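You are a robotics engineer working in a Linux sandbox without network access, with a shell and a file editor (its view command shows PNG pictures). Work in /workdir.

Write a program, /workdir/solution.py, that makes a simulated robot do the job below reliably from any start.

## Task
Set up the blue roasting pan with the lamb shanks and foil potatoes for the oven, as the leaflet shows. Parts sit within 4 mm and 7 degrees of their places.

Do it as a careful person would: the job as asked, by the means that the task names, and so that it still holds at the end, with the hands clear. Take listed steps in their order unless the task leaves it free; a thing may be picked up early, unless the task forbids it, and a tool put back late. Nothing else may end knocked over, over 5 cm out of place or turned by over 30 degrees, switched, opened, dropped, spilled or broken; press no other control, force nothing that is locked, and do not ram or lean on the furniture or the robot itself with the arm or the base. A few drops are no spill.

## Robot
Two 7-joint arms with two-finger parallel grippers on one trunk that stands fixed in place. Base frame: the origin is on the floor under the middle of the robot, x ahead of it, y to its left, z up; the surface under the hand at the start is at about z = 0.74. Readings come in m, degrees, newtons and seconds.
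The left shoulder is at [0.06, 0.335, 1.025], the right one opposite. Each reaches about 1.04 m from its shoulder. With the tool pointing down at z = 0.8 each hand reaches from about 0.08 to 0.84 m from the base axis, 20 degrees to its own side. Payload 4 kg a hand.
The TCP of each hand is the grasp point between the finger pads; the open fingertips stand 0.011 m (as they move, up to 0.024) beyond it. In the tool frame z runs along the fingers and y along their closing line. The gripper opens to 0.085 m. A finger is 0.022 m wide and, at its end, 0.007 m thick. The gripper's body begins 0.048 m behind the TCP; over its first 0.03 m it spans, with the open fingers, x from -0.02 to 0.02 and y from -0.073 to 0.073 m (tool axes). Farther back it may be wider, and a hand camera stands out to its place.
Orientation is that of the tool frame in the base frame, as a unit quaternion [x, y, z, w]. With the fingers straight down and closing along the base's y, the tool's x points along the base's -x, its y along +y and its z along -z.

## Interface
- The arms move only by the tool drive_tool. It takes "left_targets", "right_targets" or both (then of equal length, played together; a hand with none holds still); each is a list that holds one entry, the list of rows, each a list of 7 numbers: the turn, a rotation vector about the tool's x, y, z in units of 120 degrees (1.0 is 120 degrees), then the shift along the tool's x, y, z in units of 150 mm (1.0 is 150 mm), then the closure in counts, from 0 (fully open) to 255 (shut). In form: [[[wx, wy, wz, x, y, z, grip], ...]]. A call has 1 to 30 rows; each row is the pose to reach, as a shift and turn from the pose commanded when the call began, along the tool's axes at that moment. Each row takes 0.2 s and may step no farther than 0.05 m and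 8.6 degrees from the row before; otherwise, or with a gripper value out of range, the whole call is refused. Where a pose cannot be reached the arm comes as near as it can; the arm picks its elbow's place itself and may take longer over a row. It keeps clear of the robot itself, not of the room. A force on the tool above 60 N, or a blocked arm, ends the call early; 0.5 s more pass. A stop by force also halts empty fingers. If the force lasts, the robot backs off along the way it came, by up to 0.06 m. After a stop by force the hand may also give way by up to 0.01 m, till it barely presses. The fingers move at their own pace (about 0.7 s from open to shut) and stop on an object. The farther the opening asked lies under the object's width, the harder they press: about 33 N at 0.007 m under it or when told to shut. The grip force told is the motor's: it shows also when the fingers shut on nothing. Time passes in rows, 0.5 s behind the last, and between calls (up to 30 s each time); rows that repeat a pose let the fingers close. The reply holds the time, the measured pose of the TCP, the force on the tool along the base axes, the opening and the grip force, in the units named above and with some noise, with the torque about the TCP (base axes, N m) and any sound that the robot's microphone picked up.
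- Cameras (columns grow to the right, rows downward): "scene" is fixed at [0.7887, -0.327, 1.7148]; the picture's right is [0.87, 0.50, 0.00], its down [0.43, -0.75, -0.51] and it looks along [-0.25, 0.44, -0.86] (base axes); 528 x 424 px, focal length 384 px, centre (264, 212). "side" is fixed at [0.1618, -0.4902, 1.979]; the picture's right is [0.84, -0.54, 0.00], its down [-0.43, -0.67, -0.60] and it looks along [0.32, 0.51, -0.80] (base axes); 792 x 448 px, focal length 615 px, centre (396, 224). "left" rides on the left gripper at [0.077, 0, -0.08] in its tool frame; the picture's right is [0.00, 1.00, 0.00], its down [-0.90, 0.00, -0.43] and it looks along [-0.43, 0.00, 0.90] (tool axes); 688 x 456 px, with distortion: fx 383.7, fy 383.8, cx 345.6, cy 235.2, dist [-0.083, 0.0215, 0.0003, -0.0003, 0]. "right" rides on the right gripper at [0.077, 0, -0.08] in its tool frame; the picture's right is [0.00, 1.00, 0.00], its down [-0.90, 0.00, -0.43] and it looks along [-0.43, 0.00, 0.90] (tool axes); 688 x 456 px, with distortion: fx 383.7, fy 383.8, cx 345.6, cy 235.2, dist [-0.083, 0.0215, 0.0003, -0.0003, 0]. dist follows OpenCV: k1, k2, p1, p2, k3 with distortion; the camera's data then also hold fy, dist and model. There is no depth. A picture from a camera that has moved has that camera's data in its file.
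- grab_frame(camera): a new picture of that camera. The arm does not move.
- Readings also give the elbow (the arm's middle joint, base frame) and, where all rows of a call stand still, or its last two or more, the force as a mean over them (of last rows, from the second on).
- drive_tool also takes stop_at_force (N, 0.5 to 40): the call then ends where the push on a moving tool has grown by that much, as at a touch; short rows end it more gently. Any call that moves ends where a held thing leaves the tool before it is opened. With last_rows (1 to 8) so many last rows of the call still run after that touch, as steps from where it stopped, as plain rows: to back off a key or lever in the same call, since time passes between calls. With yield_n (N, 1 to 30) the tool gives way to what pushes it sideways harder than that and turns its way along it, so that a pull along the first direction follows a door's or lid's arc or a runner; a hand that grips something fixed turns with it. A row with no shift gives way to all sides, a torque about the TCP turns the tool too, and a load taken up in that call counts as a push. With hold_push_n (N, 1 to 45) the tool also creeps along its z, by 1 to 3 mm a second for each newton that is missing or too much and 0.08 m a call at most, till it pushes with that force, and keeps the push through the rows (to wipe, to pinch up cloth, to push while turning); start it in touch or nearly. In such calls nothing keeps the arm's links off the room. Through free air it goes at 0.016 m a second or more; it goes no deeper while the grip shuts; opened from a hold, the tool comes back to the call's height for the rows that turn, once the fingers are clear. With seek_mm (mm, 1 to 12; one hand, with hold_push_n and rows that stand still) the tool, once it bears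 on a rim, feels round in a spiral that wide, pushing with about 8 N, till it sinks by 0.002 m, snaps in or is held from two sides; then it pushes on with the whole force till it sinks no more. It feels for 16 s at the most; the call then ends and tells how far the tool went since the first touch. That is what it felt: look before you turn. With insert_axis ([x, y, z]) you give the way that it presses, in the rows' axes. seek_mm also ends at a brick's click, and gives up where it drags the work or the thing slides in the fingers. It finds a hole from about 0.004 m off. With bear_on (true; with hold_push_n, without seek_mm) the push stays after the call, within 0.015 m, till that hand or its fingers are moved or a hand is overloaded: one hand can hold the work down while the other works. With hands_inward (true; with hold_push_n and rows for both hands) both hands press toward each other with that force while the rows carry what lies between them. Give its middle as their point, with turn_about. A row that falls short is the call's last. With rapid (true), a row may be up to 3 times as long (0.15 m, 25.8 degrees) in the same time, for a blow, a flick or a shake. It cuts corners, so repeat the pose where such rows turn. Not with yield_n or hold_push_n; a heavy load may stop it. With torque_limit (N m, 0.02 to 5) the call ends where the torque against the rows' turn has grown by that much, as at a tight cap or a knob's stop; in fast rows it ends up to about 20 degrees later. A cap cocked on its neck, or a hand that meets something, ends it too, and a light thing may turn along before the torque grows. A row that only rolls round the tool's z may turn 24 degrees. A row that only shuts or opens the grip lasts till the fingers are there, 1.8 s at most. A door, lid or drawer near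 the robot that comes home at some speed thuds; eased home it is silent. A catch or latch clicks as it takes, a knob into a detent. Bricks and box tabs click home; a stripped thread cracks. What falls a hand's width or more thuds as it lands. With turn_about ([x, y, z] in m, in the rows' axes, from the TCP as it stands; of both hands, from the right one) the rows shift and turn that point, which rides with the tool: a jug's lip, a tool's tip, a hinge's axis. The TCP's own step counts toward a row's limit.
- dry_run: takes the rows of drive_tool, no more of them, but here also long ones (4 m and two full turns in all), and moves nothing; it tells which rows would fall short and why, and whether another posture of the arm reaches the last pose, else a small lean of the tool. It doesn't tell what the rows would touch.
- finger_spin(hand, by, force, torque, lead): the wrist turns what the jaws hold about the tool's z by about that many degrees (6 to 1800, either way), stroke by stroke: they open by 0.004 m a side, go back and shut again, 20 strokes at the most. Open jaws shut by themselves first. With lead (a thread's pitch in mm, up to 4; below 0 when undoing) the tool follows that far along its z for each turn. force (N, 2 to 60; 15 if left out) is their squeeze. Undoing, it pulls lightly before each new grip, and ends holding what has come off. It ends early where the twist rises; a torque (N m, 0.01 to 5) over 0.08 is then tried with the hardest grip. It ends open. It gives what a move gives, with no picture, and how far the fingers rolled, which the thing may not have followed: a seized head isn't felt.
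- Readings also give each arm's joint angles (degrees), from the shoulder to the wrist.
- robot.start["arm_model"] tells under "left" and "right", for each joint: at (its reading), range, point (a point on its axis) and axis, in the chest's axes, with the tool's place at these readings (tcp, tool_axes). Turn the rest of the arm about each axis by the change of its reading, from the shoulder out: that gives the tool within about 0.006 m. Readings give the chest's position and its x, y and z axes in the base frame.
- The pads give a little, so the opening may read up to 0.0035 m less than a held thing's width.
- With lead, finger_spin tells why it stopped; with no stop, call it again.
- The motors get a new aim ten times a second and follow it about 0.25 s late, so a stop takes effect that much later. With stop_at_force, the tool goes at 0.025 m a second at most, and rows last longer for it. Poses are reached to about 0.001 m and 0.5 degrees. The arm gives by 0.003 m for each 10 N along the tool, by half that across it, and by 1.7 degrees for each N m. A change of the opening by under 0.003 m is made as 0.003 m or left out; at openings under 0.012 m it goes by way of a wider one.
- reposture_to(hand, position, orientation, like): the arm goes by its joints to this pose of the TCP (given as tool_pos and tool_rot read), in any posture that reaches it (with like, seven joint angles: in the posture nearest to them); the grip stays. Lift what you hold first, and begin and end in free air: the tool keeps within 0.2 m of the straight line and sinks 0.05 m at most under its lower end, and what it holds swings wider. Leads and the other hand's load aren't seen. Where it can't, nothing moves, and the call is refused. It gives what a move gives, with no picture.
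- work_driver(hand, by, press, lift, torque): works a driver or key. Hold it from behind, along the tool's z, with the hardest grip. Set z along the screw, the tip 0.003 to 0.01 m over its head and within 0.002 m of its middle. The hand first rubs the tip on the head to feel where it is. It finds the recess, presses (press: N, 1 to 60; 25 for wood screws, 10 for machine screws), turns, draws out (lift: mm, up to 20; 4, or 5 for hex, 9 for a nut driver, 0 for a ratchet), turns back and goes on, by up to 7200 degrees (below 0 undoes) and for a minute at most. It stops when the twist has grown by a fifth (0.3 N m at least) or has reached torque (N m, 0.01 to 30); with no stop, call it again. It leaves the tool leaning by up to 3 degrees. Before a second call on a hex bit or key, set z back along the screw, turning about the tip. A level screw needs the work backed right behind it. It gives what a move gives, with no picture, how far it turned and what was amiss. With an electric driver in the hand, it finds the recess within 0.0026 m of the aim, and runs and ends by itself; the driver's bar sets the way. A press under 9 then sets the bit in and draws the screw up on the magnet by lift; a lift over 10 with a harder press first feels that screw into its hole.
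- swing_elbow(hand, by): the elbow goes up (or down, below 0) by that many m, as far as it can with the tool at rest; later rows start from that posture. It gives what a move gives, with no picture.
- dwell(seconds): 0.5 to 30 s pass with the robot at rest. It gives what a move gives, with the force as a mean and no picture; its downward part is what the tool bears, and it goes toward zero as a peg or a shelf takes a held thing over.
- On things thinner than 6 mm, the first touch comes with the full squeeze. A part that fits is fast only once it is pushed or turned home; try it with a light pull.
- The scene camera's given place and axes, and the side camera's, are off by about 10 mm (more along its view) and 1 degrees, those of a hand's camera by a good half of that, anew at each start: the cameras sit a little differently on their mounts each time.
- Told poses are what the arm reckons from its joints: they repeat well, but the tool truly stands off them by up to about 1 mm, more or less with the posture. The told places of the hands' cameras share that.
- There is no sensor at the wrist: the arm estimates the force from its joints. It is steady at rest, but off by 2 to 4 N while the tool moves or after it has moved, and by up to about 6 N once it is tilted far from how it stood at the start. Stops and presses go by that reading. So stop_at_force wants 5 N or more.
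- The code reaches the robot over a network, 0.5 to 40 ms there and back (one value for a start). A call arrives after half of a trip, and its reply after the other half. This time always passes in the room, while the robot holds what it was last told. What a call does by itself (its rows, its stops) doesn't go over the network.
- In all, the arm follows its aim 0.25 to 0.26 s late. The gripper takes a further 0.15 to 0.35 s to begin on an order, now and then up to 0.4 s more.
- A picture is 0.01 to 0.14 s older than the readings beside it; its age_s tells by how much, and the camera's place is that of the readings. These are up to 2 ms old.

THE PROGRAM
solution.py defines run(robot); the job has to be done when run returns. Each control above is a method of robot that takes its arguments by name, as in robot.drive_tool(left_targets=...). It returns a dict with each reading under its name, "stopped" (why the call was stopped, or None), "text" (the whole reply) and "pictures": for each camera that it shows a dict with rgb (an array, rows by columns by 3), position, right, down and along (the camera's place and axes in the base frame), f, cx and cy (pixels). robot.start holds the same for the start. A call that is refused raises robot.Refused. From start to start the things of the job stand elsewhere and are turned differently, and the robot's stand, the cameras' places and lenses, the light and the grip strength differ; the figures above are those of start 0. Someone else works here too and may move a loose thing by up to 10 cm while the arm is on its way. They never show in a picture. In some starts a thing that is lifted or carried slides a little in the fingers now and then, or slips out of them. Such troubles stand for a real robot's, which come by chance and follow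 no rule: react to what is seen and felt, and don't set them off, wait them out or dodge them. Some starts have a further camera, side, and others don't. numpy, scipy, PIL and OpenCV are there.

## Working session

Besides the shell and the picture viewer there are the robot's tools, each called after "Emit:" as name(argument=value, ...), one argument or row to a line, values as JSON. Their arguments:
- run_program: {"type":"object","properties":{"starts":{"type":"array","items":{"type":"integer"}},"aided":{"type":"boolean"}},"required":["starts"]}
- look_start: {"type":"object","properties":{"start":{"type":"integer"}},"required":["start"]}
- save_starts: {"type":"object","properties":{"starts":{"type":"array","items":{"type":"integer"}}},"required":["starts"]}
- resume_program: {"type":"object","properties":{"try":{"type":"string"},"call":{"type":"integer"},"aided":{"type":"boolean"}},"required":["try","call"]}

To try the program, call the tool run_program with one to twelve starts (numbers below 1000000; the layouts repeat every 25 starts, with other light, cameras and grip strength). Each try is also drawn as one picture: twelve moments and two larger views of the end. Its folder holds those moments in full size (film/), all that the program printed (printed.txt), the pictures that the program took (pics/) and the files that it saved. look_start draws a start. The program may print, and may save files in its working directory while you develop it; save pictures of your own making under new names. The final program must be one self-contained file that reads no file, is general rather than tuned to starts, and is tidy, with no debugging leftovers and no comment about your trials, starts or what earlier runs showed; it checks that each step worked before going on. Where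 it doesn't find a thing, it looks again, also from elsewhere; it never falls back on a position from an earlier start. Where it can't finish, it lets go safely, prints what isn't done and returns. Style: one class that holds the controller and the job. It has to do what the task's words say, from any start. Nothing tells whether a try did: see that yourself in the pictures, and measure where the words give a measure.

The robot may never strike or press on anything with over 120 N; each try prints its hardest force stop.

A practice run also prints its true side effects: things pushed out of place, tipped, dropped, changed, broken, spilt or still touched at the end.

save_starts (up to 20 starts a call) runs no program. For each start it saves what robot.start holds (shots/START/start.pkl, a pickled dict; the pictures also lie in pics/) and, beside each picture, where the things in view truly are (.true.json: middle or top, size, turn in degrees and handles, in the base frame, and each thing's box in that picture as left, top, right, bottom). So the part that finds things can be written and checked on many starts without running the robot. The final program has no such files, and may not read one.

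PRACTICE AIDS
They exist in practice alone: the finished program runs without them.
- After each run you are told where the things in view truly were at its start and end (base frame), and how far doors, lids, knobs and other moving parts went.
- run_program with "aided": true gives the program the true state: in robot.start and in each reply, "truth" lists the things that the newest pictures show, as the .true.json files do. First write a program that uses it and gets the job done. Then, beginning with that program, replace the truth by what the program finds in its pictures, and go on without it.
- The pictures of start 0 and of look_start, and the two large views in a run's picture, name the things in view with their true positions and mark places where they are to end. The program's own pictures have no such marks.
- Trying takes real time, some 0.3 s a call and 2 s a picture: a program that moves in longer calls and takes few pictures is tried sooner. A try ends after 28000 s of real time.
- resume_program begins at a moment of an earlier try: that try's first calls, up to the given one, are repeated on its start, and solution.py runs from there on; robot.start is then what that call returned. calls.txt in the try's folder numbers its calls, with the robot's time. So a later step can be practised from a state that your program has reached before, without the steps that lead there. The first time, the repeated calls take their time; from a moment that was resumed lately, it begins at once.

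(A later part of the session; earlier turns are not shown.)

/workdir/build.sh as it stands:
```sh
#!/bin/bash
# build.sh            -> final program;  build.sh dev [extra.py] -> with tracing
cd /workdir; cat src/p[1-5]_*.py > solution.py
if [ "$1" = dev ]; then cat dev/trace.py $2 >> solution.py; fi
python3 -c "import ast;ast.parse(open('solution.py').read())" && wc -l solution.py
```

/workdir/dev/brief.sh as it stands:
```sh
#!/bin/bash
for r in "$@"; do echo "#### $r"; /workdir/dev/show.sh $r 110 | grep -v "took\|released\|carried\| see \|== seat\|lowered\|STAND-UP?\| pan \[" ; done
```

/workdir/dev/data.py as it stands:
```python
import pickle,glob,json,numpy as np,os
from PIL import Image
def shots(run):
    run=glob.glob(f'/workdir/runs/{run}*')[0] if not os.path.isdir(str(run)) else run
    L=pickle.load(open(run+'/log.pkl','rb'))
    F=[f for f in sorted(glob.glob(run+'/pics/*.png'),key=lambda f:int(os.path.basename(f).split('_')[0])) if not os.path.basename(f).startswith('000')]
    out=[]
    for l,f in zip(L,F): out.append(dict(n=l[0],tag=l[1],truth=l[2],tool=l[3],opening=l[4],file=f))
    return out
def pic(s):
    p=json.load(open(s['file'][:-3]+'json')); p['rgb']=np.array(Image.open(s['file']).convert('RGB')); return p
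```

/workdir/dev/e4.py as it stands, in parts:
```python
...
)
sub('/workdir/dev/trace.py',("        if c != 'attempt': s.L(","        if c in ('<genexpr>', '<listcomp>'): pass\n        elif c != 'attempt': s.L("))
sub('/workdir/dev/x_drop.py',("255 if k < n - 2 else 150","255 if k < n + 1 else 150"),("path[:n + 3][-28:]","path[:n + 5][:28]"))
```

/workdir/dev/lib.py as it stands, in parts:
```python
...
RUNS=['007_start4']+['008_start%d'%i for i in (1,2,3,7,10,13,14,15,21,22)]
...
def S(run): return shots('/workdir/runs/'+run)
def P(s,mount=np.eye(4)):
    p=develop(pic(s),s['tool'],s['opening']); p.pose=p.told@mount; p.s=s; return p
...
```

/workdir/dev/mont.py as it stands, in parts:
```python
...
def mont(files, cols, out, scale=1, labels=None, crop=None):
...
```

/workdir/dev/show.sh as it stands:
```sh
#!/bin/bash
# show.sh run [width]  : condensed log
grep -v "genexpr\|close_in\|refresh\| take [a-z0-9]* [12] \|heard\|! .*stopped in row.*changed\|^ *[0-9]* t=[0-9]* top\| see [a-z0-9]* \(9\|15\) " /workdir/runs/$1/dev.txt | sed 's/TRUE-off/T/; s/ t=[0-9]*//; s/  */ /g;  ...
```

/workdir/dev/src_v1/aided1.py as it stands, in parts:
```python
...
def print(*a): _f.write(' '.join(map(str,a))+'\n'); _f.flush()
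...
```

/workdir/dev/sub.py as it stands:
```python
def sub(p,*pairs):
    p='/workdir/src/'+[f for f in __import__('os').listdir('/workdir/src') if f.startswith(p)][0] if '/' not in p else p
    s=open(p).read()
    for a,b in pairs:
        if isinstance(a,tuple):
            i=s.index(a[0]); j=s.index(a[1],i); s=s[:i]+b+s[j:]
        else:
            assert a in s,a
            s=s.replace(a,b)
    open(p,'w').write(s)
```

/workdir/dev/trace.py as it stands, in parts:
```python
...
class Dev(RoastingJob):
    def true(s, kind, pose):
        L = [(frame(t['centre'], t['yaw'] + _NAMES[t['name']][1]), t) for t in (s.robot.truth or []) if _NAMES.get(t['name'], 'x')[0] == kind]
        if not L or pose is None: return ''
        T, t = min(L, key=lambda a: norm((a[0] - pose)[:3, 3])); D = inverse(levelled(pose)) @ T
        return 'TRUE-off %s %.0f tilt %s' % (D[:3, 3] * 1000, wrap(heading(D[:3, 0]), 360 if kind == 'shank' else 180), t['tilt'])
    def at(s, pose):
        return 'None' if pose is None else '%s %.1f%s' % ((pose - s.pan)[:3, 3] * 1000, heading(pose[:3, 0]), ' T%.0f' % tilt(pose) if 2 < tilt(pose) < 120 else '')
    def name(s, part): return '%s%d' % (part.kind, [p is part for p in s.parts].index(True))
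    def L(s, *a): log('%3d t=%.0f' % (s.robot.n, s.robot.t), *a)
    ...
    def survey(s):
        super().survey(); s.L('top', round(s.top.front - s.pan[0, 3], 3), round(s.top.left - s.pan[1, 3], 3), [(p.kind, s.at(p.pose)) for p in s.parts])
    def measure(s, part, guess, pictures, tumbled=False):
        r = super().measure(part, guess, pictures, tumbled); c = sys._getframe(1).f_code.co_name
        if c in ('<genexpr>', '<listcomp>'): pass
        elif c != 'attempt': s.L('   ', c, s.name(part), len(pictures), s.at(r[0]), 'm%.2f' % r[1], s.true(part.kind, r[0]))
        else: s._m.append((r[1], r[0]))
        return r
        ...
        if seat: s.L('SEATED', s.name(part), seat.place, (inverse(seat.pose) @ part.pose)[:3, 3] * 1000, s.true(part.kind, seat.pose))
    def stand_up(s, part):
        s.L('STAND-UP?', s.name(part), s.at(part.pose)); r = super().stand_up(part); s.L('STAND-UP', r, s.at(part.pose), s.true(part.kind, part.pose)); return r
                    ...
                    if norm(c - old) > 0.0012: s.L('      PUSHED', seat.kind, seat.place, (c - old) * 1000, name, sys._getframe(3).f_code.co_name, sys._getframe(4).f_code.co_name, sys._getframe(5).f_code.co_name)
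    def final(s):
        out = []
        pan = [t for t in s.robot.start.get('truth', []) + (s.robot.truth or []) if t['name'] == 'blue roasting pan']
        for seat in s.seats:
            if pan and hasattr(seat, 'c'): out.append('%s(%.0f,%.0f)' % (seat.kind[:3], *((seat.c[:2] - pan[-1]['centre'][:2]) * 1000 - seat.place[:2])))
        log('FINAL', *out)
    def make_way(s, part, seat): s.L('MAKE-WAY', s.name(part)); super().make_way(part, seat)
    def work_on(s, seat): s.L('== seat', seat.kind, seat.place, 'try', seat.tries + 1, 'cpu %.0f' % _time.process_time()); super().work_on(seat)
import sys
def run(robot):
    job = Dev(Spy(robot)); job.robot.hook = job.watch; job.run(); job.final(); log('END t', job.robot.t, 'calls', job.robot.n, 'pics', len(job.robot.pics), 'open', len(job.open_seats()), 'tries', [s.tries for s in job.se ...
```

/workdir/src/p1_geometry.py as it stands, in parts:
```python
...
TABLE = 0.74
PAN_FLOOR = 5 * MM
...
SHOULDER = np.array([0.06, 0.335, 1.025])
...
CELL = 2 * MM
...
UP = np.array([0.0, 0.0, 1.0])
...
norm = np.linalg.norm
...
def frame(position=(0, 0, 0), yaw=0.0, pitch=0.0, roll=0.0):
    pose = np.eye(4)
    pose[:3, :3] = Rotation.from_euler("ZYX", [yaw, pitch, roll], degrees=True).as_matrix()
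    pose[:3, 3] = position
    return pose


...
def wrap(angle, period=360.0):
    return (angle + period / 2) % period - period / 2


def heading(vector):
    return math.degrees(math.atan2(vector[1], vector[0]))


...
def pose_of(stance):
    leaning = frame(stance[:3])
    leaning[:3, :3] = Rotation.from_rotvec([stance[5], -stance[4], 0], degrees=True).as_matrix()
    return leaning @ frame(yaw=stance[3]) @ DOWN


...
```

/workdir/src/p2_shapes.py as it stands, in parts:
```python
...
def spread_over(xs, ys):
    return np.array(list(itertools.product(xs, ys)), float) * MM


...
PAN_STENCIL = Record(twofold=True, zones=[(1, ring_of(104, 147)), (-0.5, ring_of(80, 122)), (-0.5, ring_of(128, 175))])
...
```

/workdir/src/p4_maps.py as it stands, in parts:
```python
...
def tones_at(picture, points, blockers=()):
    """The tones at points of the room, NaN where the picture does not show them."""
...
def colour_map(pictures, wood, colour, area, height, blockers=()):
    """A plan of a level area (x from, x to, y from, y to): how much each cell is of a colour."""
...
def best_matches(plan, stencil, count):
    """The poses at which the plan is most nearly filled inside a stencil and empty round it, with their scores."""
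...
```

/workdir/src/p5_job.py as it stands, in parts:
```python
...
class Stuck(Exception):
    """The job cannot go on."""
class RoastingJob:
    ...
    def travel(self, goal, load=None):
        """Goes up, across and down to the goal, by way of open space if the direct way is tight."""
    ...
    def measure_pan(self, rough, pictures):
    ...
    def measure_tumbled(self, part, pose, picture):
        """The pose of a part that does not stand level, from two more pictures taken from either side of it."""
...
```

```bash
cd /workdir/dev && python3 - <<'E'
from sub import sub
sub('/workdir/dev/trace.py',("if c in ('<genexpr>', '<listcomp>'): pass","if c in ('<genexpr>', '<listcomp>', 'measure_tumbled'): pass"),
("    def stand_up(","    def measure_tumbled(s, part, *a):\n        r = super().measure_tumbled(part, *a); s.L('  tumbled', s.name(part), s.at(r), s.true(part.kind, r)); return r\n    def stand_up("))
E
./brief.sh 012_start5 | grep -v measure_t | tail -n +6; cat > t_pan.py <<'E'
from lib import *
ims=[]
for run in ('012_start3','012_start5','011_start3'):
    s=S(run)[0]; p=P(s)
    top = np.c_[spread_over(range(400, 600, 10), range(0, 600, 10)), np.full(20 * 60, TABLE)]
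    wood=np.nanmedian(tones_at(p,top),axis=0)
    plan=colour_map([p],wood,'blue',(0.35, 1.0, -0.2, 0.8), TABLE + 0.04)
    print(wood,[(T[:2,3].round(3),round(heading(T[:3,0])),round(sc,2)) for T,sc in best_matches(plan,PAN_STENCIL,3)],[t['centre'] for t in s['truth'] if 'roasting' in t['name']])
    ims+=[pic(s)['rgb'],(np.dstack([np.nan_to_num(plan.cells,nan=.3)[::-1,::-1]]*3)*255).astype(np.uint8)]
mont(ims,2,'../view/a.png',.7)
E
python3 t_pan.py
```

```text
 42 STAND-UP False [-38.1 -9.7 49.5] 0.8 T17 T [1.4 0.2 0.5] 0 tilt 17
 42 take divider8 c8 x0 w3 o20 r20 (10,0) -> [-246. 10. 17.] 0.8
 ! 48 stopped in row 4 : the held thing left the tool
 48 SLIPPED 0.0 [-35.4 -9.6 142.9] 0.7 T [1.8 0.1 -74.9] 0 tilt 17
 56 STAND-UP False [-37.1 -10.2 49.5] 0.7 T17 T [1.3 0.7 0.5] 0 tilt 17
 56 take divider8 c8 x0 w3 o20 r20 (10,0) -> [-246. 10. 17.] 0.7
 ! 62 stopped in row 4 : the held thing left the tool
 62 SLIPPED 0.0 [-33.9 -9.5 143.6] 0.8 T [3.3 -0.1 -75.6] 0 tilt 16
 70 STAND-UP False [-34.1 -10. 50.1] 0.8 T16 T [1.4 0.5 -0.1] 0 tilt 16
 70 take divider8 c8 x0 w3 o20 r20 (10,0) -> [-246. 10. 17.] 0.8
 83 take divider8 c8 x0 w3 o20 r20 (-10,0) -> [0. 0. 22.] -0.1
 91 DROPPED divider 0.6 [3.7 -0.2 115.7] -0.1 T [-49.2 2.6 -44.9] 0 tilt 18
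101 STAND-UP False [-49.8 2.2 53.4] 0.6 T18 T [1.1 0.3 -0.4] -1 tilt 18
101 take divider8 c8 x0 w3 o20 r20 (10,0) -> [-246. 10. 17.] 0.6
 ! 109 stopped in row 2 : the held thing left the tool
109 BLOCKED [0.2 0.3 58.2] [0.3, 0.4, -1.8] 0.0 T [1.3 0.5 0.] -1 tilt 0
113 take divider8 c8 x0 w3 o20 r20 (-10,0) -> [0. 0. 22.] -0.1
121 DROPPED divider 0.95 [3.5 -0.4 115.2] 0.0 T [1. -0.1 -0.4] 0 tilt 0
129 take divider8 c8 x0 w3 o20 r20 (10,0) -> [0. 0. 22.] -0.1
142 SEATED divider8 (0, 0, 22) [-0.8 -0.8 0.3] T [0.3 -0.5 0.] 0 tilt 0
144 take rest7 c11 x0 w4 o20 r20 (0,0) -> [46.1 76. 21.] 89.9
152 DROPPED rest 0.71 [46.4 75.6 121.5] 90.0 T [8.8 32.9 -75.4] -1 tilt 0
158 take rest7 c12 x0 w4 o20 r20 (0,0) -> [46.1 76. 21.] 89.9
171 SEATED rest7 (46, 76, 21) [-0.5 1.2 2.7] T [-0.4 -0.2 0.] 0 tilt 0
FINAL div(0,-1) res(-0,-1)
END t 299.2 calls 172 open 7 tries [8, 2, 0, 0, 0, 0, 0, 0, 0]
[ 4.73  0.5  -0.01] [(array([0.92, 0.34]), 85, np.float64(0.69)), (array([0.67, 0.32]), 0, np.float64(0.65)), (array([0.92, 0.28]), 90, np.float64(0.65))] [[0.68, 0.315, 0.766]]
[ 4.68  0.57 -0.01] [(array([0.68, 0.37]), 0, np.float64(0.94)), (array([0.92, 0.41]), 90, np.float64(0.68)), (array([0.93, 0.32]), 85, np.float64(0.66))] [[0.68, 0.365, 0.766]]
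[ 4.76  0.5  -0.01] [(array([0.73, 0.28]), 90, np.float64(0.74)), (array([0.73, 0.36]), 90, np.float64(0.71)), (array([0.68, 0.32]), 0, np.float64(0.7))] [[0.68, 0.315, 0.766]]
```

View /workdir/view/a.png

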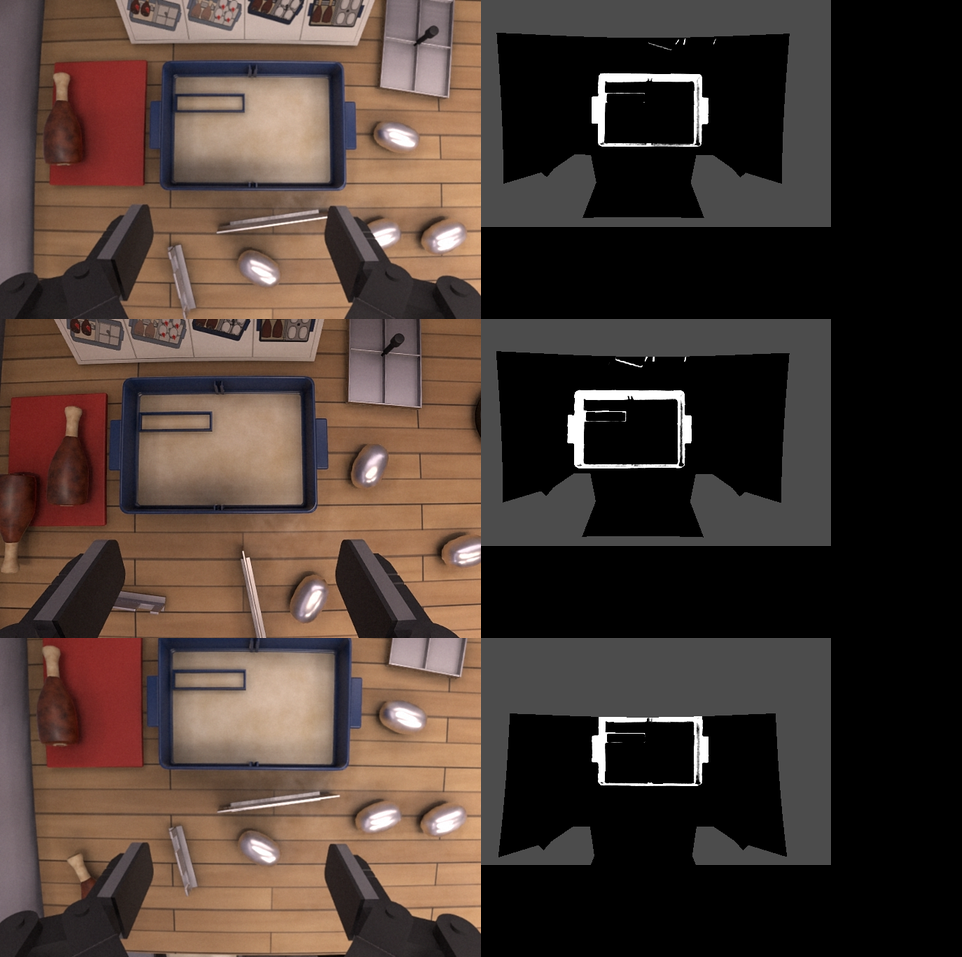

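```bash
cd /workdir/dev && cat > e5.py <<'E'
from sub import sub
sub('p2',(('PAN_STENCIL =','PAN_FRAME ='),''))
sub('p4',('def colour_share(','''def pan_in(plan):
    """The rough pose of the pan in a plan of what is blue, or None if the largest patch has not its size."""
    blue = cv2.morphologyEx((plan.cells > 0.5).astype(np.uint8), cv2.MORPH_CLOSE, np.ones((5, 5), np.uint8))
    patches = cv2.findContours(blue, cv2.RETR_EXTERNAL, cv2.CHAIN_APPROX_NONE)[0]
    if not patches:
        return None
    corners = cv2.boxPoints(cv2.minAreaRect(max(patches, key=len)))[:, ::-1] * CELL + [plan.xs[0], plan.ys[0]]
    short, long = sorted(np.diff(corners[:3], axis=0), key=norm)
    if abs(norm(short) - 0.214) > 0.025 or abs(norm(long) - 0.344) > 0.035:
        return None
    return frame([*corners.mean(axis=0), TABLE + PAN_FLOOR], wrap(heading(short), 180))


def colour_share('''))
sub('p5',(('            plan = colour_map(pictures, self.wood, "blue"','        raise Stuck("the pan'),'''            rough = pan_in(colour_map(pictures, self.wood, "blue", (0.35, 1.0, -0.2, 0.8), TABLE + 0.045))
            if rough is not None and self.measure_pan(rough, pictures):
                return
'''))
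E
python3 e5.py; cat > t_pan.py <<'E'
from lib import *
for run in ['012_start3','012_start5','011_start3','011_start9','010_start0','010_start1']+RUNS:
    s=S(run)[0]; p=P(s)
    top = np.c_[spread_over(range(400, 600, 10), range(0, 600, 10)), np.full(20 * 60, TABLE)]
    wood=np.nanmedian(tones_at(p,top),axis=0)
    plan=colour_map([p],wood,'blue',(0.35, 1.0, -0.2, 0.8), TABLE + 0.045); T=pan_in(plan)
    blue=(plan.cells>.5).astype(np.uint8); c=max(cv2.findContours(blue, cv2.RETR_EXTERNAL, cv2.CHAIN_APPROX_NONE)[0],key=len)
    print(run,None if T is None else ((T[:2,3]*1000).round(),round(heading(T[:3,0]),1)),[t['centre'][:2] for t in s['truth'] if 'roasting' in t['name']],np.array(cv2.minAreaRect(c)[1])*2)
E
python3 t_pan.py; cd ..; ./build.sh dev
```

```text
012_start3 (array([683., 316.]), 0.0) [[0.68, 0.315]] [206. 328.]
012_start5 (array([683., 375.]), 0.0) [[0.68, 0.365]] [218. 350.]
011_start3 (array([674., 316.]), 0.0) [[0.68, 0.315]] [196. 328.]
011_start9 (array([672., 468.]), -1.6) [[0.68, 0.465]] [346.31 204.38]
010_start0 (array([670., 306.]), 0.0) [[0.68, 0.315]] [204. 336.]
010_start1 None [[0.73, 0.315]] [152. 332.]
007_start4 (array([673., 363.]), 0.0) [[0.68, 0.365]] [202. 346.]
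008_start1 None [[0.73, 0.315]] [150. 332.]
008_start2 (array([679., 411.]), 0.0) [[0.68, 0.415]] [198. 338.]
008_start3 (array([674., 316.]), 0.0) [[0.68, 0.315]] [196. 328.]
008_start7 (array([672., 407.]), -0.5) [[0.68, 0.415]] [337.86 197.57]
008_start10 (array([676., 361.]), 0.0) [[0.68, 0.365]] [192. 342.]
008_start13 None [[0.68, 0.315]] [188.44 352.53]
008_start14 None [[0.73, 0.415]] [341.38 148.52]
008_start15 (array([677., 376.]), 0.0) [[0.68, 0.365]] [194. 356.]
008_start21 (array([670., 361.]), 0.0) [[0.68, 0.365]] [204. 342.]
008_start22 None [[0.73, 0.465]] [332.35 153.74]
1421 solution.py
```

```bash
cd /workdir/dev && python3 - <<'E'
from sub import sub
sub('p4',("abs(norm(short) - 0.214) > 0.025 or abs(norm(long) - 0.344) > 0.035","abs(norm(short) - 0.21) > 0.03 or abs(norm(long) - 0.34) > 0.04"))
sub('p5',("        for shift in (0, -0.15, 0.12, -0.3):\n            self.travel(pose_of([0.57, SHOULDER[1] + shift, 1.1, 0, 28, 0]))","        for x, y in FIRST_LOOKS:\n            self.travel(pose_of([x, y, 1.1, 0, 28, 0]))"))
sub('p1',("SURVEY = ((-0.02","FIRST_LOOKS = ((0.58, 0.36), (0.62, 0.42), (0.62, 0.2), (0.5, 0.45), (0.5, 0.05))\nSURVEY = ((-0.02"))
E
sed -i 's/WIDER_FIRST_LOOKS/XX/' ../src/p1_geometry.py; grep -n "FIRST_LOOKS\|SURVEY" ../src/p1_geometry.py; cd ..; ./build.sh dev
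```

```text
36:FIRST_LOOKS = ((0.58, 0.36), (0.62, 0.42), (0.62, 0.2), (0.5, 0.45), (0.5, 0.05))
37:SURVEY = ((-0.02, 0.22), (-0.26, 0.2), (-0.26, -0.26), (0.08, -0.3))
38:WIDER_SURVEY = ((0.12, -0.45), (-0.2, -0.5), (-0.33, -0.1), (-0.33, 0.3), (0.08, 0.28), (0.05, 0))
1422 solution.py
```

Emit:
run_program(
  starts=[9,16,12,7,22,18],
  aided=true,
)

```text
start 9: the program ran to its end; ended at 546 s after 313 calls; force stops 0; side effects: none; picture: runs/013_start9/film.png
truly, at the start (base frame, m): pan divider middle [0.455, 0.551, 0.762], turned -156.0 degrees; bone rest middle [0.454, 0.73, 0.761], turned 8.0 degrees; potato rack middle [0.882, 0.185, 0.768], turned -91.0 degrees; lamb shank middle [0.627, 0.856, 0.771], turned 178.0 degrees; lamb shank middle [0.694, 0.7, 0.779], turned -3.0 degrees; foil-wrapped potato middle [0.54, 0.229, 0.764], turned 97.0 degrees; foil-wrapped potato middle [0.479, 0.061, 0.764], turned 170.0 degrees; foil-wrapped potato middle [0.412, 0.383, 0.764], turned 37.0 degrees; foil-wrapped potato middle [0.613, 0.116, 0.764], turned 50.0 degrees; blue roasting pan middle [0.68, 0.465, 0.766], turned -90.0 degrees; flame ring middle [0.58, -0.07, 0.746], turned -90.0 degrees; red meat board middle [0.693, 0.746, 0.745], turned -90.0 degrees; gas knob middle [0.513, -0.16, 0.752], turned -90.0 degrees; gas jet middle [0.515, -0.22, 0.749], turned -90.0 degrees; spill dish middle [0.736, -0.063, 0.749], turned -90.0 degrees
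truly, at the end (base frame, m): pan divider middle [0.681, 0.464, 0.767], turned 90.0 degrees; bone rest middle [0.725, 0.54, 0.766], turned 90.0 degrees; potato rack middle [0.681, 0.387, 0.773], turned -90.0 degrees; lamb shank middle [0.679, 0.507, 0.774], turned -1.0 degrees; lamb shank middle [0.679, 0.573, 0.774], turned 0.0 degrees; foil-wrapped potato middle [0.632, 0.357, 0.773], turned 2.0 degrees; foil-wrapped potato middle [0.631, 0.421, 0.773], turned 4.0 degrees; foil-wrapped potato middle [0.728, 0.356, 0.773], turned 2.0 degrees; foil-wrapped potato middle [0.729, 0.42, 0.773], turned -2.0 degrees; flame cap middle [0.508, -0.433, 0.747], turned -90.0 degrees; blue roasting pan middle [0.68, 0.465, 0.766], turned -90.0 degrees
The pan is set up as the leaflet shows.

start 16: the program ran to its end; ended at 193 s after 89 calls; force stops 0; side effects: none; picture: runs/013_start16/film.png
truly, at the start (base frame, m): pan divider middle [0.438, 0.314, 0.762], turned -177.0 degrees; bone rest middle [0.498, 0.614, 0.761], turned 78.0 degrees; potato rack middle [0.895, 0.05, 0.768], turned 94.0 degrees; lamb shank middle [0.754, 0.755, 0.77], turned 0.0 degrees; lamb shank middle [0.415, 0.477, 0.769], turned -6.0 degrees; foil-wrapped potato middle [0.49, 0.152, 0.764], turned -35.0 degrees; foil-wrapped potato middle [0.452, -0.049, 0.764], turned 103.0 degrees; foil-wrapped potato middle [0.61, 0.14, 0.764], turned -158.0 degrees; foil-wrapped potato middle [0.554, -0.012, 0.764], turned 21.0 degrees; flame ring middle [0.58, -0.17, 0.746], turned -90.0 degrees; gas knob middle [0.513, -0.26, 0.752], turned -90.0 degrees; blue roasting pan middle [0.68, 0.365, 0.766], turned -90.0 degrees; gas jet middle [0.515, -0.32, 0.749], turned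 -90.0 degrees; red meat board middle [0.693, 0.645, 0.745], turned -90.0 degrees
truly, at the end (base frame, m): pan divider middle [0.68, 0.364, 0.767], turned -90.0 degrees; bone rest middle [0.725, 0.441, 0.766], turned 90.0 degrees; potato rack middle [0.681, 0.288, 0.773], turned 90.0 degrees; lamb shank middle [0.754, 0.755, 0.77], turned 0.0 degrees; lamb shank middle [0.68, 0.474, 0.774], turned 0.0 degrees; foil-wrapped potato middle [0.49, 0.152, 0.764], turned -35.0 degrees; foil-wrapped potato middle [0.452, -0.049, 0.764], turned 103.0 degrees; foil-wrapped potato middle [0.61, 0.14, 0.764], turned -158.0 degrees; foil-wrapped potato middle [0.554, -0.012, 0.764], turned 21.0 degrees; inner crown middle [0.513, -0.447, 0.748], turned -90.0 degrees; blue roasting pan middle [0.679, 0.365, 0.766], turned -90.0 degrees; flame cap middle [0.508, -0.533, 0.747], turned -90.0 degrees; gas knob middle [0.513, -0.26, 0.752], turned -90.0 degrees
Cannot go on: the shank will not go into its place
Not done: the shank is not in its place at (0, 43) mm from the pan's middle.
Not done: the potato is not in its place at (48, -110) mm from the pan's middle.
Not done: the potato is not in its place at (-48, -110) mm from the pan's middle.
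Not done: the potato is not in its place at (48, -44) mm from the pan's middle.
Not done: the potato is not in its place at (-48, -44) mm from the pan's middle.

start 12: the program ran to its end; ended at 753 s after 390 calls; force stops 0; side effects: none; picture: runs/013_start12/film.png
truly, at the start (base frame, m): pan divider middle [0.416, 0.412, 0.762], turned -86.0 degrees; bone rest middle [0.355, 0.621, 0.761], turned -99.0 degrees; potato rack middle [0.846, 0.107, 0.768], turned 15.0 degrees; lamb shank middle [0.673, 0.783, 0.779], turned 177.0 degrees; lamb shank middle [0.678, 0.668, 0.779], turned -5.0 degrees; foil-wrapped potato middle [0.597, 0.113, 0.764], turned -179.0 degrees; foil-wrapped potato middle [0.406, 0.145, 0.764], turned 143.0 degrees; foil-wrapped potato middle [0.49, 0.334, 0.764], turned -77.0 degrees; foil-wrapped potato middle [0.626, 0.032, 0.764], turned 178.0 degrees; flame cap middle [0.508, -0.483, 0.747], turned -90.0 degrees; pot support middle [0.569, -0.629, 0.787], turned -90.0 degrees; inner crown middle [0.513, -0.397, 0.748], turned -90.0 degrees; pot support middle [0.615, -0.629, 0.787], turned -90.0 degrees; red meat board middle [0.679, 0.714, 0.745], turned -92.0 degrees; ring cover middle [0.616, -0.515, 0.746], turned -90.0 degrees; blue roasting pan middle [0.68, 0.415, 0.766], turned -90.0 degrees
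truly, at the end (base frame, m): pan divider middle [0.68, 0.415, 0.767], turned -90.0 degrees; bone rest middle [0.726, 0.491, 0.766], turned -90.0 degrees; potato rack middle [0.681, 0.338, 0.773], turned 90.0 degrees; lamb shank middle [0.673, 0.783, 0.779], turned 177.0 degrees; lamb shank middle [0.495, 0.635, 0.769], turned 0.0 degrees; foil-wrapped potato middle [0.597, 0.113, 0.764], turned -179.0 degrees; foil-wrapped potato middle [0.406, 0.145, 0.764], turned 143.0 degrees; foil-wrapped potato middle [0.49, 0.334, 0.764], turned -77.0 degrees; foil-wrapped potato middle [0.626, 0.032, 0.764], turned 178.0 degrees; flame cap middle [0.508, -0.483, 0.747], turned -90.0 degrees; blue roasting pan middle [0.68, 0.415, 0.766], turned -90.0 degrees; gas knob middle [0.513, -0.21, 0.752], turned -90.0 degrees
Cannot go on: the shank will not go into its place
Not done: the shank is not in its place at (0, 109) mm from the pan's middle.
Not done: the shank is not in its place at (0, 43) mm from the pan's middle.
Not done: the potato is not in its place at (48, -110) mm from the pan's middle.
Not done: the potato is not in its place at (-48, -110) mm from the pan's middle.
Not done: the potato is not in its place at (48, -44) mm from the pan's middle.
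Not done: the potato is not in its place at (-48, -44) mm from the pan's middle.

start 7: the program ran to its end; ended at 403 s after 214 calls; force stops 0; side effects: none; picture: runs/013_start7/film.png
truly, at the start (base frame, m): pan divider middle [0.426, 0.399, 0.762], turned 15.0 degrees; bone rest middle [0.379, 0.571, 0.761], turned -174.0 degrees; potato rack middle [0.802, 0.151, 0.768], turned -92.0 degrees; lamb shank middle [0.446, 0.772, 0.769], turned 151.0 degrees; lamb shank middle [0.694, 0.651, 0.779], turned -3.0 degrees; foil-wrapped potato middle [0.405, 0.234, 0.764], turned -73.0 degrees; foil-wrapped potato middle [0.445, 0.098, 0.764], turned -83.0 degrees; foil-wrapped potato middle [0.505, 0.221, 0.764], turned 35.0 degrees; foil-wrapped potato middle [0.626, 0.013, 0.764], turned -9.0 degrees; blue roasting pan middle [0.68, 0.415, 0.766], turned -90.0 degrees; red meat board middle [0.693, 0.697, 0.745], turned -90.0 degrees; flame ring middle [0.58, -0.12, 0.746], turned -90.0 degrees; gas knob middle [0.513, -0.21, 0.752], turned -90.0 degrees; leaflet middle [0.924, 0.522, 0.873], turned -89.0 degrees; gas jet middle [0.515, -0.27, 0.749], turned -90.0 degrees
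truly, at the end (base frame, m): pan divider middle [0.679, 0.416, 0.767], turned 90.0 degrees; bone rest middle [0.726, 0.492, 0.766], turned -90.0 degrees; potato rack middle [0.68, 0.337, 0.773], turned -90.0 degrees; lamb shank middle [0.679, 0.458, 0.774], turned 0.0 degrees; lamb shank middle [0.678, 0.526, 0.774], turned -1.0 degrees; foil-wrapped potato middle [0.728, 0.305, 0.773], turned -4.0 degrees; foil-wrapped potato middle [0.631, 0.306, 0.773], turned 179.0 degrees; foil-wrapped potato middle [0.727, 0.37, 0.773], turned -1.0 degrees; foil-wrapped potato middle [0.632, 0.372, 0.773], turned 1.0 degrees; flame cap middle [0.508, -0.483, 0.747], turned -90.0 degrees; blue roasting pan middle [0.68, 0.415, 0.766], turned -90.0 degrees
The pan is set up as the leaflet shows.

start 22: the program ran to its end; ended at 382 s after 214 calls; force stops 0; side effects: none; picture: runs/013_start22/film.png
truly, at the start (base frame, m): pan divider middle [0.466, 0.437, 0.762], turned -24.0 degrees; bone rest middle [0.569, 0.795, 0.761], turned -94.0 degrees; potato rack middle [0.916, 0.159, 0.768], turned -163.0 degrees; lamb shank middle [0.741, 0.804, 0.779], turned 4.0 degrees; lamb shank middle [0.462, 0.756, 0.769], turned 129.0 degrees; foil-wrapped potato middle [0.541, 0.277, 0.764], turned 112.0 degrees; foil-wrapped potato middle [0.589, 0.084, 0.764], turned 161.0 degrees; foil-wrapped potato middle [0.761, 0.223, 0.764], turned 26.0 degrees; foil-wrapped potato middle [0.728, 0.094, 0.764], turned 84.0 degrees; flame cap middle [0.558, -0.433, 0.747], turned -90.0 degrees; pot support middle [0.619, -0.579, 0.787], turned -90.0 degrees; inner crown middle [0.563, -0.347, 0.748], turned -90.0 degrees; pot support middle [0.665, -0.579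, 0.787], turned -90.0 degrees; ring cover middle [0.666, -0.465, 0.746], turned -90.0 degrees; pot support middle [0.711, -0.579, 0.787], turned -90.0 degrees; blue draining holder middle [0.688, -0.583, 0.756], turned -90.0 degrees
truly, at the end (base frame, m): pan divider middle [0.73, 0.465, 0.767], turned -90.0 degrees; bone rest middle [0.776, 0.542, 0.766], turned -90.0 degrees; potato rack middle [0.731, 0.388, 0.773], turned -90.0 degrees; lamb shank middle [0.73, 0.577, 0.774], turned -2.0 degrees; lamb shank middle [0.729, 0.508, 0.774], turned 1.0 degrees; foil-wrapped potato middle [0.777, 0.354, 0.773], turned -179.0 degrees; foil-wrapped potato middle [0.682, 0.422, 0.773], turned -180.0 degrees; foil-wrapped potato middle [0.682, 0.354, 0.773], turned -4.0 degrees; foil-wrapped potato middle [0.778, 0.42, 0.772], turned 180.0 degrees; flame cap middle [0.558, -0.433, 0.747], turned -90.0 degrees; inner crown middle [0.563, -0.347, 0.748], turned -90.0 degrees; pot support middle [0.619, -0.579, 0.787], turned -90.0 degrees; blue roasting pan middle [0.73, 0.465, 0.766], turned -90.0 degrees; gas jet middle [0.565, -0.22, 0.749], turned -90.0 degrees
The pan is set up as the leaflet shows.

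start 18: the program ran to its end; ended at 550 s after 315 calls; force stops 0; side effects: none; picture: runs/013_start18/film.png
truly, at the start (base frame, m): pan divider middle [0.428, 0.427, 0.762], turned 55.0 degrees; bone rest middle [0.467, 0.592, 0.761], turned -124.0 degrees; potato rack middle [0.831, 0.043, 0.768], turned -94.0 degrees; lamb shank middle [0.701, 0.659, 0.779], turned 2.0 degrees; lamb shank middle [0.699, 0.567, 0.779], turned -5.0 degrees; foil-wrapped potato middle [0.427, 0.29, 0.764], turned 163.0 degrees; foil-wrapped potato middle [0.317, 0.178, 0.764], turned -7.0 degrees; foil-wrapped potato middle [0.428, 0.073, 0.764], turned 28.0 degrees; foil-wrapped potato middle [0.656, -0.065, 0.764], turned -3.0 degrees; blue roasting pan middle [0.68, 0.315, 0.766], turned -90.0 degrees; red meat board middle [0.7, 0.613, 0.745], turned -92.0 degrees; flame ring middle [0.58, -0.22, 0.746], turned -90.0 degrees; gas knob middle [0.513, -0.31, 0.752], turned -90.0 degrees
truly, at the end (base frame, m): pan divider middle [0.68, 0.316, 0.767], turned 90.0 degrees; bone rest middle [0.726, 0.391, 0.766], turned -90.0 degrees; potato rack middle [0.681, 0.238, 0.773], turned -90.0 degrees; lamb shank middle [0.679, 0.427, 0.774], turned 0.0 degrees; lamb shank middle [0.678, 0.358, 0.774], turned 0.0 degrees; foil-wrapped potato middle [0.728, 0.206, 0.773], turned -179.0 degrees; foil-wrapped potato middle [0.628, 0.204, 0.773], turned 180.0 degrees; foil-wrapped potato middle [0.73, 0.271, 0.773], turned -3.0 degrees; foil-wrapped potato middle [0.494, 0.295, 0.764], turned 2.0 degrees; gas jet middle [0.515, -0.37, 0.749], turned -90.0 degrees; blue roasting pan middle [0.68, 0.315, 0.766], turned -90.0 degrees; inner crown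 middle [0.513, -0.497, 0.748], turned -90.0 degrees; gas knob middle [0.513, -0.31, 0.752], turned -90.0 degrees; flame cap middle [0.508, -0.583, 0.747], turned -90.0 degrees
Cannot go on: the potato will not go into its place
Not done: the potato is not in its place at (-48, -110) mm from the pan's middle.
Not done: the potato is not in its place at (-48, -44) mm from the pan's middle.
```

```bash
cd /workdir; cat > dev/odd.sh <<'E'
#!/bin/bash
# only the unusual events
for r in "$@"; do echo "#### $r"; /workdir/dev/show.sh $r 120 | grep "SLIP\|BLOCK\|NOT-\|MAKE\|PUSHED\|FINAL\|END\|try [2-9]\|try 1[01]\| ! \|tumbled\|STAND-UP [TF]\|DROP\|None\|Error" ; done
E
chmod +x dev/odd.sh; dev/odd.sh $(cd runs; ls -d 013*)
```

```text
#### 013_start12
 ! 47 the left tool went since the first touch: [0.0026, -0.0002, 0.0]
 84 MAKE-WAY shank2
100 == seat shank (0, 109, 29) try 2 cpu 18
114 == seat shank (0, 43, 29) try 2 cpu 23
115 PUSHED shank (0, 109, 29) [1. 1. 0.] drive_tool follow travel look_at
116 MAKE-WAY shank2
132 == seat shank (0, 109, 29) try 3 cpu 26
146 == seat shank (0, 43, 29) try 3 cpu 29
148 MAKE-WAY shank2
164 == seat shank (0, 109, 29) try 4 cpu 33
178 == seat shank (0, 43, 29) try 4 cpu 37
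180 MAKE-WAY shank2
196 == seat shank (0, 109, 29) try 5 cpu 41
210 == seat shank (0, 43, 29) try 5 cpu 45
212 MAKE-WAY shank2
228 == seat shank (0, 109, 29) try 6 cpu 48
242 == seat shank (0, 43, 29) try 6 cpu 53
244 MAKE-WAY shank2
261 == seat shank (0, 109, 29) try 7 cpu 56
275 == seat shank (0, 43, 29) try 7 cpu 61
277 MAKE-WAY shank2
293 == seat shank (0, 109, 29) try 8 cpu 64
307 == seat shank (0, 43, 29) try 8 cpu 69
308 PUSHED shank (0, 109, 29) [-1. -2. 0.] drive_tool follow travel look_at
309 MAKE-WAY shank2
325 == seat shank (0, 109, 29) try 9 cpu 72
339 == seat shank (0, 43, 29) try 9 cpu 77
340 PUSHED shank (0, 109, 29) [2. 0. 0.] drive_tool follow travel look_at
341 MAKE-WAY shank2
357 == seat shank (0, 109, 29) try 10 cpu 80
371 == seat shank (0, 43, 29) try 10 cpu 85
372 PUSHED shank (0, 109, 29) [-1. 1. 0.] drive_tool follow travel look_at
373 MAKE-WAY shank2
389 == seat shank (0, 109, 29) try 11 cpu 88
FINAL div(0,0) res(-0,0) rac(1,0) sha(1,0)
END t 752.6 calls 390 pics 79 open 6 tries [1, 1, 1, 11, 10, 0, 0, 0, 0]
#### 013_start16
 48 PUSHED divider (0, 0, 22) [-1. -1. 0.] drive_tool lower lower transfer
 ! 48 the left tool went since the first touch: [-0.0009, 0.0008, -0.0004]
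 88 tumbled shank1 [74.3 389.7 23.5] 0.6 T [-0.1 0.7 1.5] -1 tilt 44
 88 MAKE-WAY shank1
 88 == seat shank (0, 43, 29) try 2 cpu 15
 88 MAKE-WAY shank1
 88 == seat shank (0, 43, 29) try 3 cpu 16
 88 MAKE-WAY shank1
 88 == seat shank (0, 43, 29) try 4 cpu 17
 88 MAKE-WAY shank1
 88 == seat shank (0, 43, 29) try 5 cpu 18
 88 MAKE-WAY shank1
 88 == seat shank (0, 43, 29) try 6 cpu 18
 88 MAKE-WAY shank1
 88 == seat shank (0, 43, 29) try 7 cpu 19
 88 MAKE-WAY shank1
 88 == seat shank (0, 43, 29) try 8 cpu 20
 88 MAKE-WAY shank1
 88 == seat shank (0, 43, 29) try 9 cpu 21
 88 MAKE-WAY shank1
 88 == seat shank (0, 43, 29) try 10 cpu 22
 88 MAKE-WAY shank1
 88 == seat shank (0, 43, 29) try 11 cpu 22
FINAL div(1,-1) res(-0,0) rac(2,-0) sha(1,-0)
END t 192.5 calls 89 pics 24 open 5 tries [1, 1, 1, 1, 11, 0, 0, 0, 0]
#### 013_start18
 ! 89 stopped in row 4 : the held thing left the tool
 89 SLIPPED 0.0365 [15.5 251.7 120.9] -4.4 T [5.9 0.9 -70.5] 0 tilt 0
 93 == seat shank (0, 43, 29) try 2 cpu 15
107 == seat shank (0, 43, 29) try 3 cpu 18
120 == seat shank (0, 109, 29) try 2 cpu 19
122 MAKE-WAY shank1
138 == seat shank (0, 109, 29) try 3 cpu 23
153 == seat shank (0, 43, 29) try 4 cpu 25
154 PUSHED shank (0, 109, 29) [4. -2. 0.] drive_tool follow travel look_at
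157 NOT-TAKEN 0.0699 T [-44.8 39.4 -53.1] 6 tilt 0
161 == seat shank (0, 43, 29) try 5 cpu 27
175 == seat shank (0, 43, 29) try 6 cpu 29
185 PUSHED divider (0, 0, 22) [0. 2. 0.] drive_tool set_fingers let_go let_go
189 PUSHED shank (0, 43, 29) [-1. -1. 0.] drive_tool follow travel look_at
242 tumbled potato5 [46.7 -48.4 32.5] 0.6 T5 T [1.8 1.2 -4.5] -3 tilt 0
242 == seat potato (48, -44, 28) try 2 cpu 38
255 == seat potato (48, -110, 28) try 2 cpu 39
271 PUSHED potato (48, -110, 28) [1. 4. 0.] drive_tool follow travel look_at
286 == seat potato (-48, -110, 28) try 2 cpu 43
288 MAKE-WAY potato4
304 == seat potato (-48, -110, 28) try 3 cpu 48
308 NOT-TAKEN 0.0551 T [0.2 18.6 -52.9] 1 tilt 0
310 == seat potato (-48, -110, 28) try 4 cpu 50
312 NOT-TAKEN 0.0551 T [0.3 -19.8 -50.5] 0 tilt 0
314 == seat potato (-48, -110, 28) try 5 cpu 51
314 MAKE-WAY potato4
314 == seat potato (-48, -110, 28) try 6 cpu 56
314 MAKE-WAY potato4
314 == seat potato (-48, -110, 28) try 7 cpu 60
314 MAKE-WAY potato4
314 == seat potato (-48, -110, 28) try 8 cpu 65
314 MAKE-WAY potato4
314 == seat potato (-48, -110, 28) try 9 cpu 69
314 MAKE-WAY potato4
314 == seat potato (-48, -110, 28) try 10 cpu 73
314 MAKE-WAY potato4
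314 == seat potato (-48, -110, 28) try 11 cpu 78
FINAL div(0,1) res(-0,0) rac(1,-0) sha(-1,3) sha(-2,-0) pot(-0,1) pot(-4,-1) pot(2,0) pot(-0,0)
END t 550.3 calls 315 pics 71 open 2 tries [1, 1, 1, 3, 6, 2, 11, 2, 1]
#### 013_start22
 ! 31 the left tool went since the first touch: [0.0065, -0.0079, 0.0001]
 31 BLOCKED [7.6 -7.8 21.8] [4.6, 1.3, 6.9] 0.0028 T [8.1 -8.1 24.] -4 tilt 14
 ! 33 stopped in row 12 : the held thing left the tool
 33 SLIPPED 0.0 [-264.3 -29.3 115.1] 66.4 T [25.3 -40.5 -80.] -11 tilt 0
 39 == seat divider (0, 0, 22) try 2 cpu 10
112 PUSHED shank (0, 109, 29) [-1. 3. 0.] drive_tool set_fingers let_go let_go
115 == seat shank (0, 109, 29) try 2 cpu 16
 ! 126 stopped in row 10 : the held thing left the tool
126 SLIPPED 0.028 [25.6 -215.8 108.9] 51.0 T [-19.7 17.1 -79.9] 65 tilt 0
132 == seat potato (48, -110, 28) try 2 cpu 23
180 == seat potato (48, -44, 28) try 2 cpu 34
FINAL div(0,0) res(0,1) rac(1,-0) sha(0,3) sha(-1,-0) pot(-1,-1) pot(0,-1) pot(0,-1) pot(0,1)
END t 381.8 calls 214 pics 48 open 0 tries [2, 1, 1, 2, 1, 2, 1, 2, 1]
#### 013_start7
 55 NOT-TAKEN 0.0402 T [-12.8 -83.9 -55.9] -3 tilt 0
 59 == seat rack (0, -77, 28) try 2 cpu 11
103 PUSHED shank (0, 109, 29) [0. 2. 0.] drive_tool set_fingers let_go let_go
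107 == seat shank (0, 109, 29) try 2 cpu 19
109 MAKE-WAY shank2
125 == seat shank (0, 109, 29) try 3 cpu 23
127 == seat shank (0, 43, 29) try 2 cpu 23
143 == seat shank (0, 109, 29) try 4 cpu 25
FINAL div(-1,1) res(-0,1) rac(0,-1) sha(-2,2) sha(-1,0) pot(-0,0) pot(-1,1) pot(-1,-1) pot(-0,1)
END t 403.1 calls 214 pics 50 open 0 tries [1, 1, 2, 4, 2, 1, 1, 1, 1]
#### 013_start9
 84 SLIPPED 0.04 [-3.2 107.4 127.4] -0.1 T [-12.5 6.8 -14.1] -39 tilt 44
 90 == seat shank (0, 109, 29) try 2 cpu 15
 99 BLOCKED [0.6 -0.4 50.5] [0.2, -0.2, -0.9] 0.0444 T [-5.6 -0.7 52.] -18 tilt 119
103 BLOCKED [0.4 -0.4 50.7] [1.8, -0.3, -0.5] 0.0444 T [-5.4 -0.3 51.7] -19 tilt 119
104 PUSHED rest (46, 76, 21) [9. 0. 3.] drive_tool set_fingers let_go let_go
113 tumbled shank2 [45.4 44.3 50.7] -12.4 T19 T [0.8 0.2 -0.7] 0 tilt 145
113 == seat shank (0, 109, 29) try 3 cpu 18
119 PUSHED rest (46, 76, 21) [-10. 0. -3.] drive_tool follow move carry
132 tumbled shank1 [-53.6 390.9 24.4] 178.1 T [-0.7 -0.4 1.6] -0 tilt 35
132 MAKE-WAY shank1
144 == seat shank (0, 43, 29) try 2 cpu 23
154 PUSHED shank (0, 109, 29) [-9. -6. 0.] drive_tool follow move lower
157 PUSHED shank (0, 109, 29) [0. 2. 0.] drive_tool set_fingers let_go let_go
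160 == seat shank (0, 43, 29) try 3 cpu 24
173 == seat shank (0, 109, 29) try 4 cpu 25
175 MAKE-WAY shank2
191 == seat shank (0, 109, 29) try 5 cpu 30
207 == seat shank (0, 43, 29) try 4 cpu 32
208 PUSHED shank (0, 109, 29) [9. 3. 0.] drive_tool follow travel look_at
240 == seat potato (48, -110, 28) try 2 cpu 36
271 == seat potato (-48, -110, 28) try 2 cpu 41
273 NOT-TAKEN 0.0601 T [0.2 -20. -52.6] 0 tilt 0
FINAL div(1,-1) res(-1,-1) rac(1,-1) sha(-1,-1) sha(-1,-1) pot(-0,1) pot(-0,2) pot(1,-1) pot(-1,-0)
END t 546.4 calls 313 pics 71 open 0 tries [1, 1, 1, 5, 4, 2, 2, 1, 1]
```

```bash
cd /workdir && ls runs/012_start6 2>&1 | head; ls -la --time-style=full-iso runs | tail -12 | cut -c30-; python3 - <<'E'
import sys; sys.path.insert(0,'dev')
from sub import sub
sub('/workdir/dev/trace.py',("    def work_on(s, seat): s.L(","    def work_on(s, seat):\n        s.rounds = getattr(s, 'rounds', 0) + 1\n        if s.rounds > 45 or _time.process_time() > 400: raise Stuck('watchdog')\n        s.L("),
("        super().survey(); s.L(","        super().survey(); s.dump('survey'); s.L("),
("    def final(s):","    def dump(s, tag):\n        _pk.dump(dict(pan=s.pan, top=s.top, room=s.room, bare=s.bare, wood=s.wood, mount=s.mount, parts=[(p.kind, p.pose) for p in s.parts], seats=[None if t.part is None else [p is t.part for p in s.parts].index(True) for t in s.seats]), open('state_%s.pkl' % tag, 'wb'))\n    def final(s):"),
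("s.L('MAKE-WAY', s.name(part));","s.L('MAKE-WAY', s.name(part)); s.dump(s.robot.n);"))
E
dev/show.sh 013_start9 | awk '$1>=76 && $1<=175' | grep -v " see "
```

```text
cal.pkl
dev.txt
log.pkl
pics
printed.txt
solution.py
6 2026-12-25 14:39:39.384793877 +0000 010_start9
6 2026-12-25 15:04:42.040848798 +0000 011_start3
6 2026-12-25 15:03:16.124845658 +0000 011_start9
6 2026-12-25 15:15:42.868872951 +0000 012_start3
6 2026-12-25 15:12:19.512865519 +0000 012_start5
6 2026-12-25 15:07:27.452854844 +0000 012_start6
6 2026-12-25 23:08:11.001909052 +0000 013_start12
6 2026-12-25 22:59:04.081889063 +0000 013_start16
6 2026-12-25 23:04:54.853901883 +0000 013_start18
6 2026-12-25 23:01:31.753894460 +0000 013_start22
6 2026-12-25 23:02:15.049896043 +0000 013_start7
6 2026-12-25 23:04:54.357901865 +0000 013_start9
 77 take shank2 c70 x-4 w52 o70 r56 (0,20) -> [-0.2 109. 29.] 0.1
 82 took 0.0532 T [0.3 0.4 0.2] 0 tilt 0
 84 SLIPPED 0.04 [-3.2 107.4 127.4] -0.1 T [-12.5 6.8 -14.1] -39 tilt 44
 86 released 0.0557 T [6.3 -61.7 0.] -4 tilt 150
 90 == seat shank (0, 109, 29) try 2 cpu 15
 90 take shank2 c148 x4 w46 o51 r51 (0,10) -> [-0.2 109. 29.] 0.1
 95 took 0.0475 T [-0.6 -0.4 -0.2] -1 tilt 150
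 97 carried 0.0444 [4. 105.3 121.6] 0.1 T [-5.7 -1. 1.6] -19 tilt 119
 99 BLOCKED [0.6 -0.4 50.5] [0.2, -0.2, -0.9] 0.0444 T [-5.6 -0.7 52.] -18 tilt 119
101 carried 0.0444 [9.7 44.2 121.8] -3.9 T [-5.7 -0.7 1.4] -19 tilt 118
103 BLOCKED [0.4 -0.4 50.7] [1.8, -0.3, -0.5] 0.0444 T [-5.4 -0.3 51.7] -19 tilt 119
104 PUSHED rest (46, 76, 21) [9. 0. 3.] drive_tool set_fingers let_go let_go
105 released 0.0508 T [46.2 -64.8 21.] -12 tilt 145
113 tumbled shank2 [45.4 44.3 50.7] -12.4 T19 T [0.8 0.2 -0.7] 0 tilt 145
113 == seat shank (0, 109, 29) try 3 cpu 18
113 take shank2 c108 x-14 w55 o60 r60 (0,20) -> [-0.2 109. 29.] 0.1
118 took 0.0561 T [0.5 -0.1 -1.5] 0 tilt 145
119 PUSHED rest (46, 76, 21) [-10. 0. -3.] drive_tool follow move carry
120 carried 0.0561 [-14.2 103.7 119.5] 0.2 T [0.4 0.1 -1.6] -0 tilt 150
123 lowered [-0. 0.1 1.6] [0.4, -0.2, -2.9] 0.0561 T [0.4 0.3 0.] -0 tilt 150
125 released 0.0596 T [-0.6 0.3 0.] -0 tilt 150
127 SEATED shank2 (0, 109, 29) [-0.3 -0.3 -0.8] T [-0.6 0.3 0.] -0 tilt 150
127 == seat shank (0, 43, 29) try 1 cpu 21
132 tumbled shank1 [-53.6 390.9 24.4] 178.1 T [-0.7 -0.4 1.6] -0 tilt 35
132 MAKE-WAY shank1
132 take shank1 c52 x41 w17 o26 r34 (0,-30) -> [-53.6 290.9 24.4] 178.1
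137 took 0.0165 T [-1.3 0.6 0.3] 0 tilt 34
142 released 0.0341 T [-3.8 1.5 9.6] -1 tilt 0
144 == seat shank (0, 43, 29) try 2 cpu 23
144 take shank1 c64 x-4 w52 o70 r56 (-10,0) -> [-0.1 43. 29.] 0.1
150 took 0.0513 T [-1.4 -0.1 -1.3] -0 tilt 0
153 carried 0.0499 [-2.5 42.6 119.3] -0.0 T [-5.5 -0.2 6.9] -0 tilt 43
154 PUSHED shank (0, 109, 29) [-9. -6. 0.] drive_tool follow move lower
156 lowered [-0. 0.3 4.3] [0.7, 0.0, -0.5] 0.0488 T [-4.8 0.3 3.] 1 tilt 2
157 PUSHED shank (0, 109, 29) [0. 2. 0.] drive_tool set_fingers let_go let_go
158 released 0.0563 T [-4.8 0.3 0.] 1 tilt 0
160 == seat shank (0, 43, 29) try 3 cpu 24
160 take shank1 c133 x4 w46 o51 r51 (0,0) -> [-0.1 43. 29.] 0.1
165 took 0.0464 T [0.1 -0.3 -0.] 0 tilt 0
166 carried 0.0464 [-2.1 43.5 53.2] 0.7 T [-0.7 -0.2 1.3] 0 tilt 6
169 lowered [0.9 0.1 2.4] [0.4, -0.5, -0.2] 0.046 T [0.2 -0.7 2.] 1 tilt 2
171 released 0.0504 T [-1.8 -0.7 0.] 1 tilt 0
173 SEATED shank1 (0, 43, 29) [-1.6 -0.5 -1.6] T [-1.8 -0.7 0.] 1 tilt 0
173 == seat shank (0, 109, 29) try 4 cpu 25
175 MAKE-WAY shank2
```

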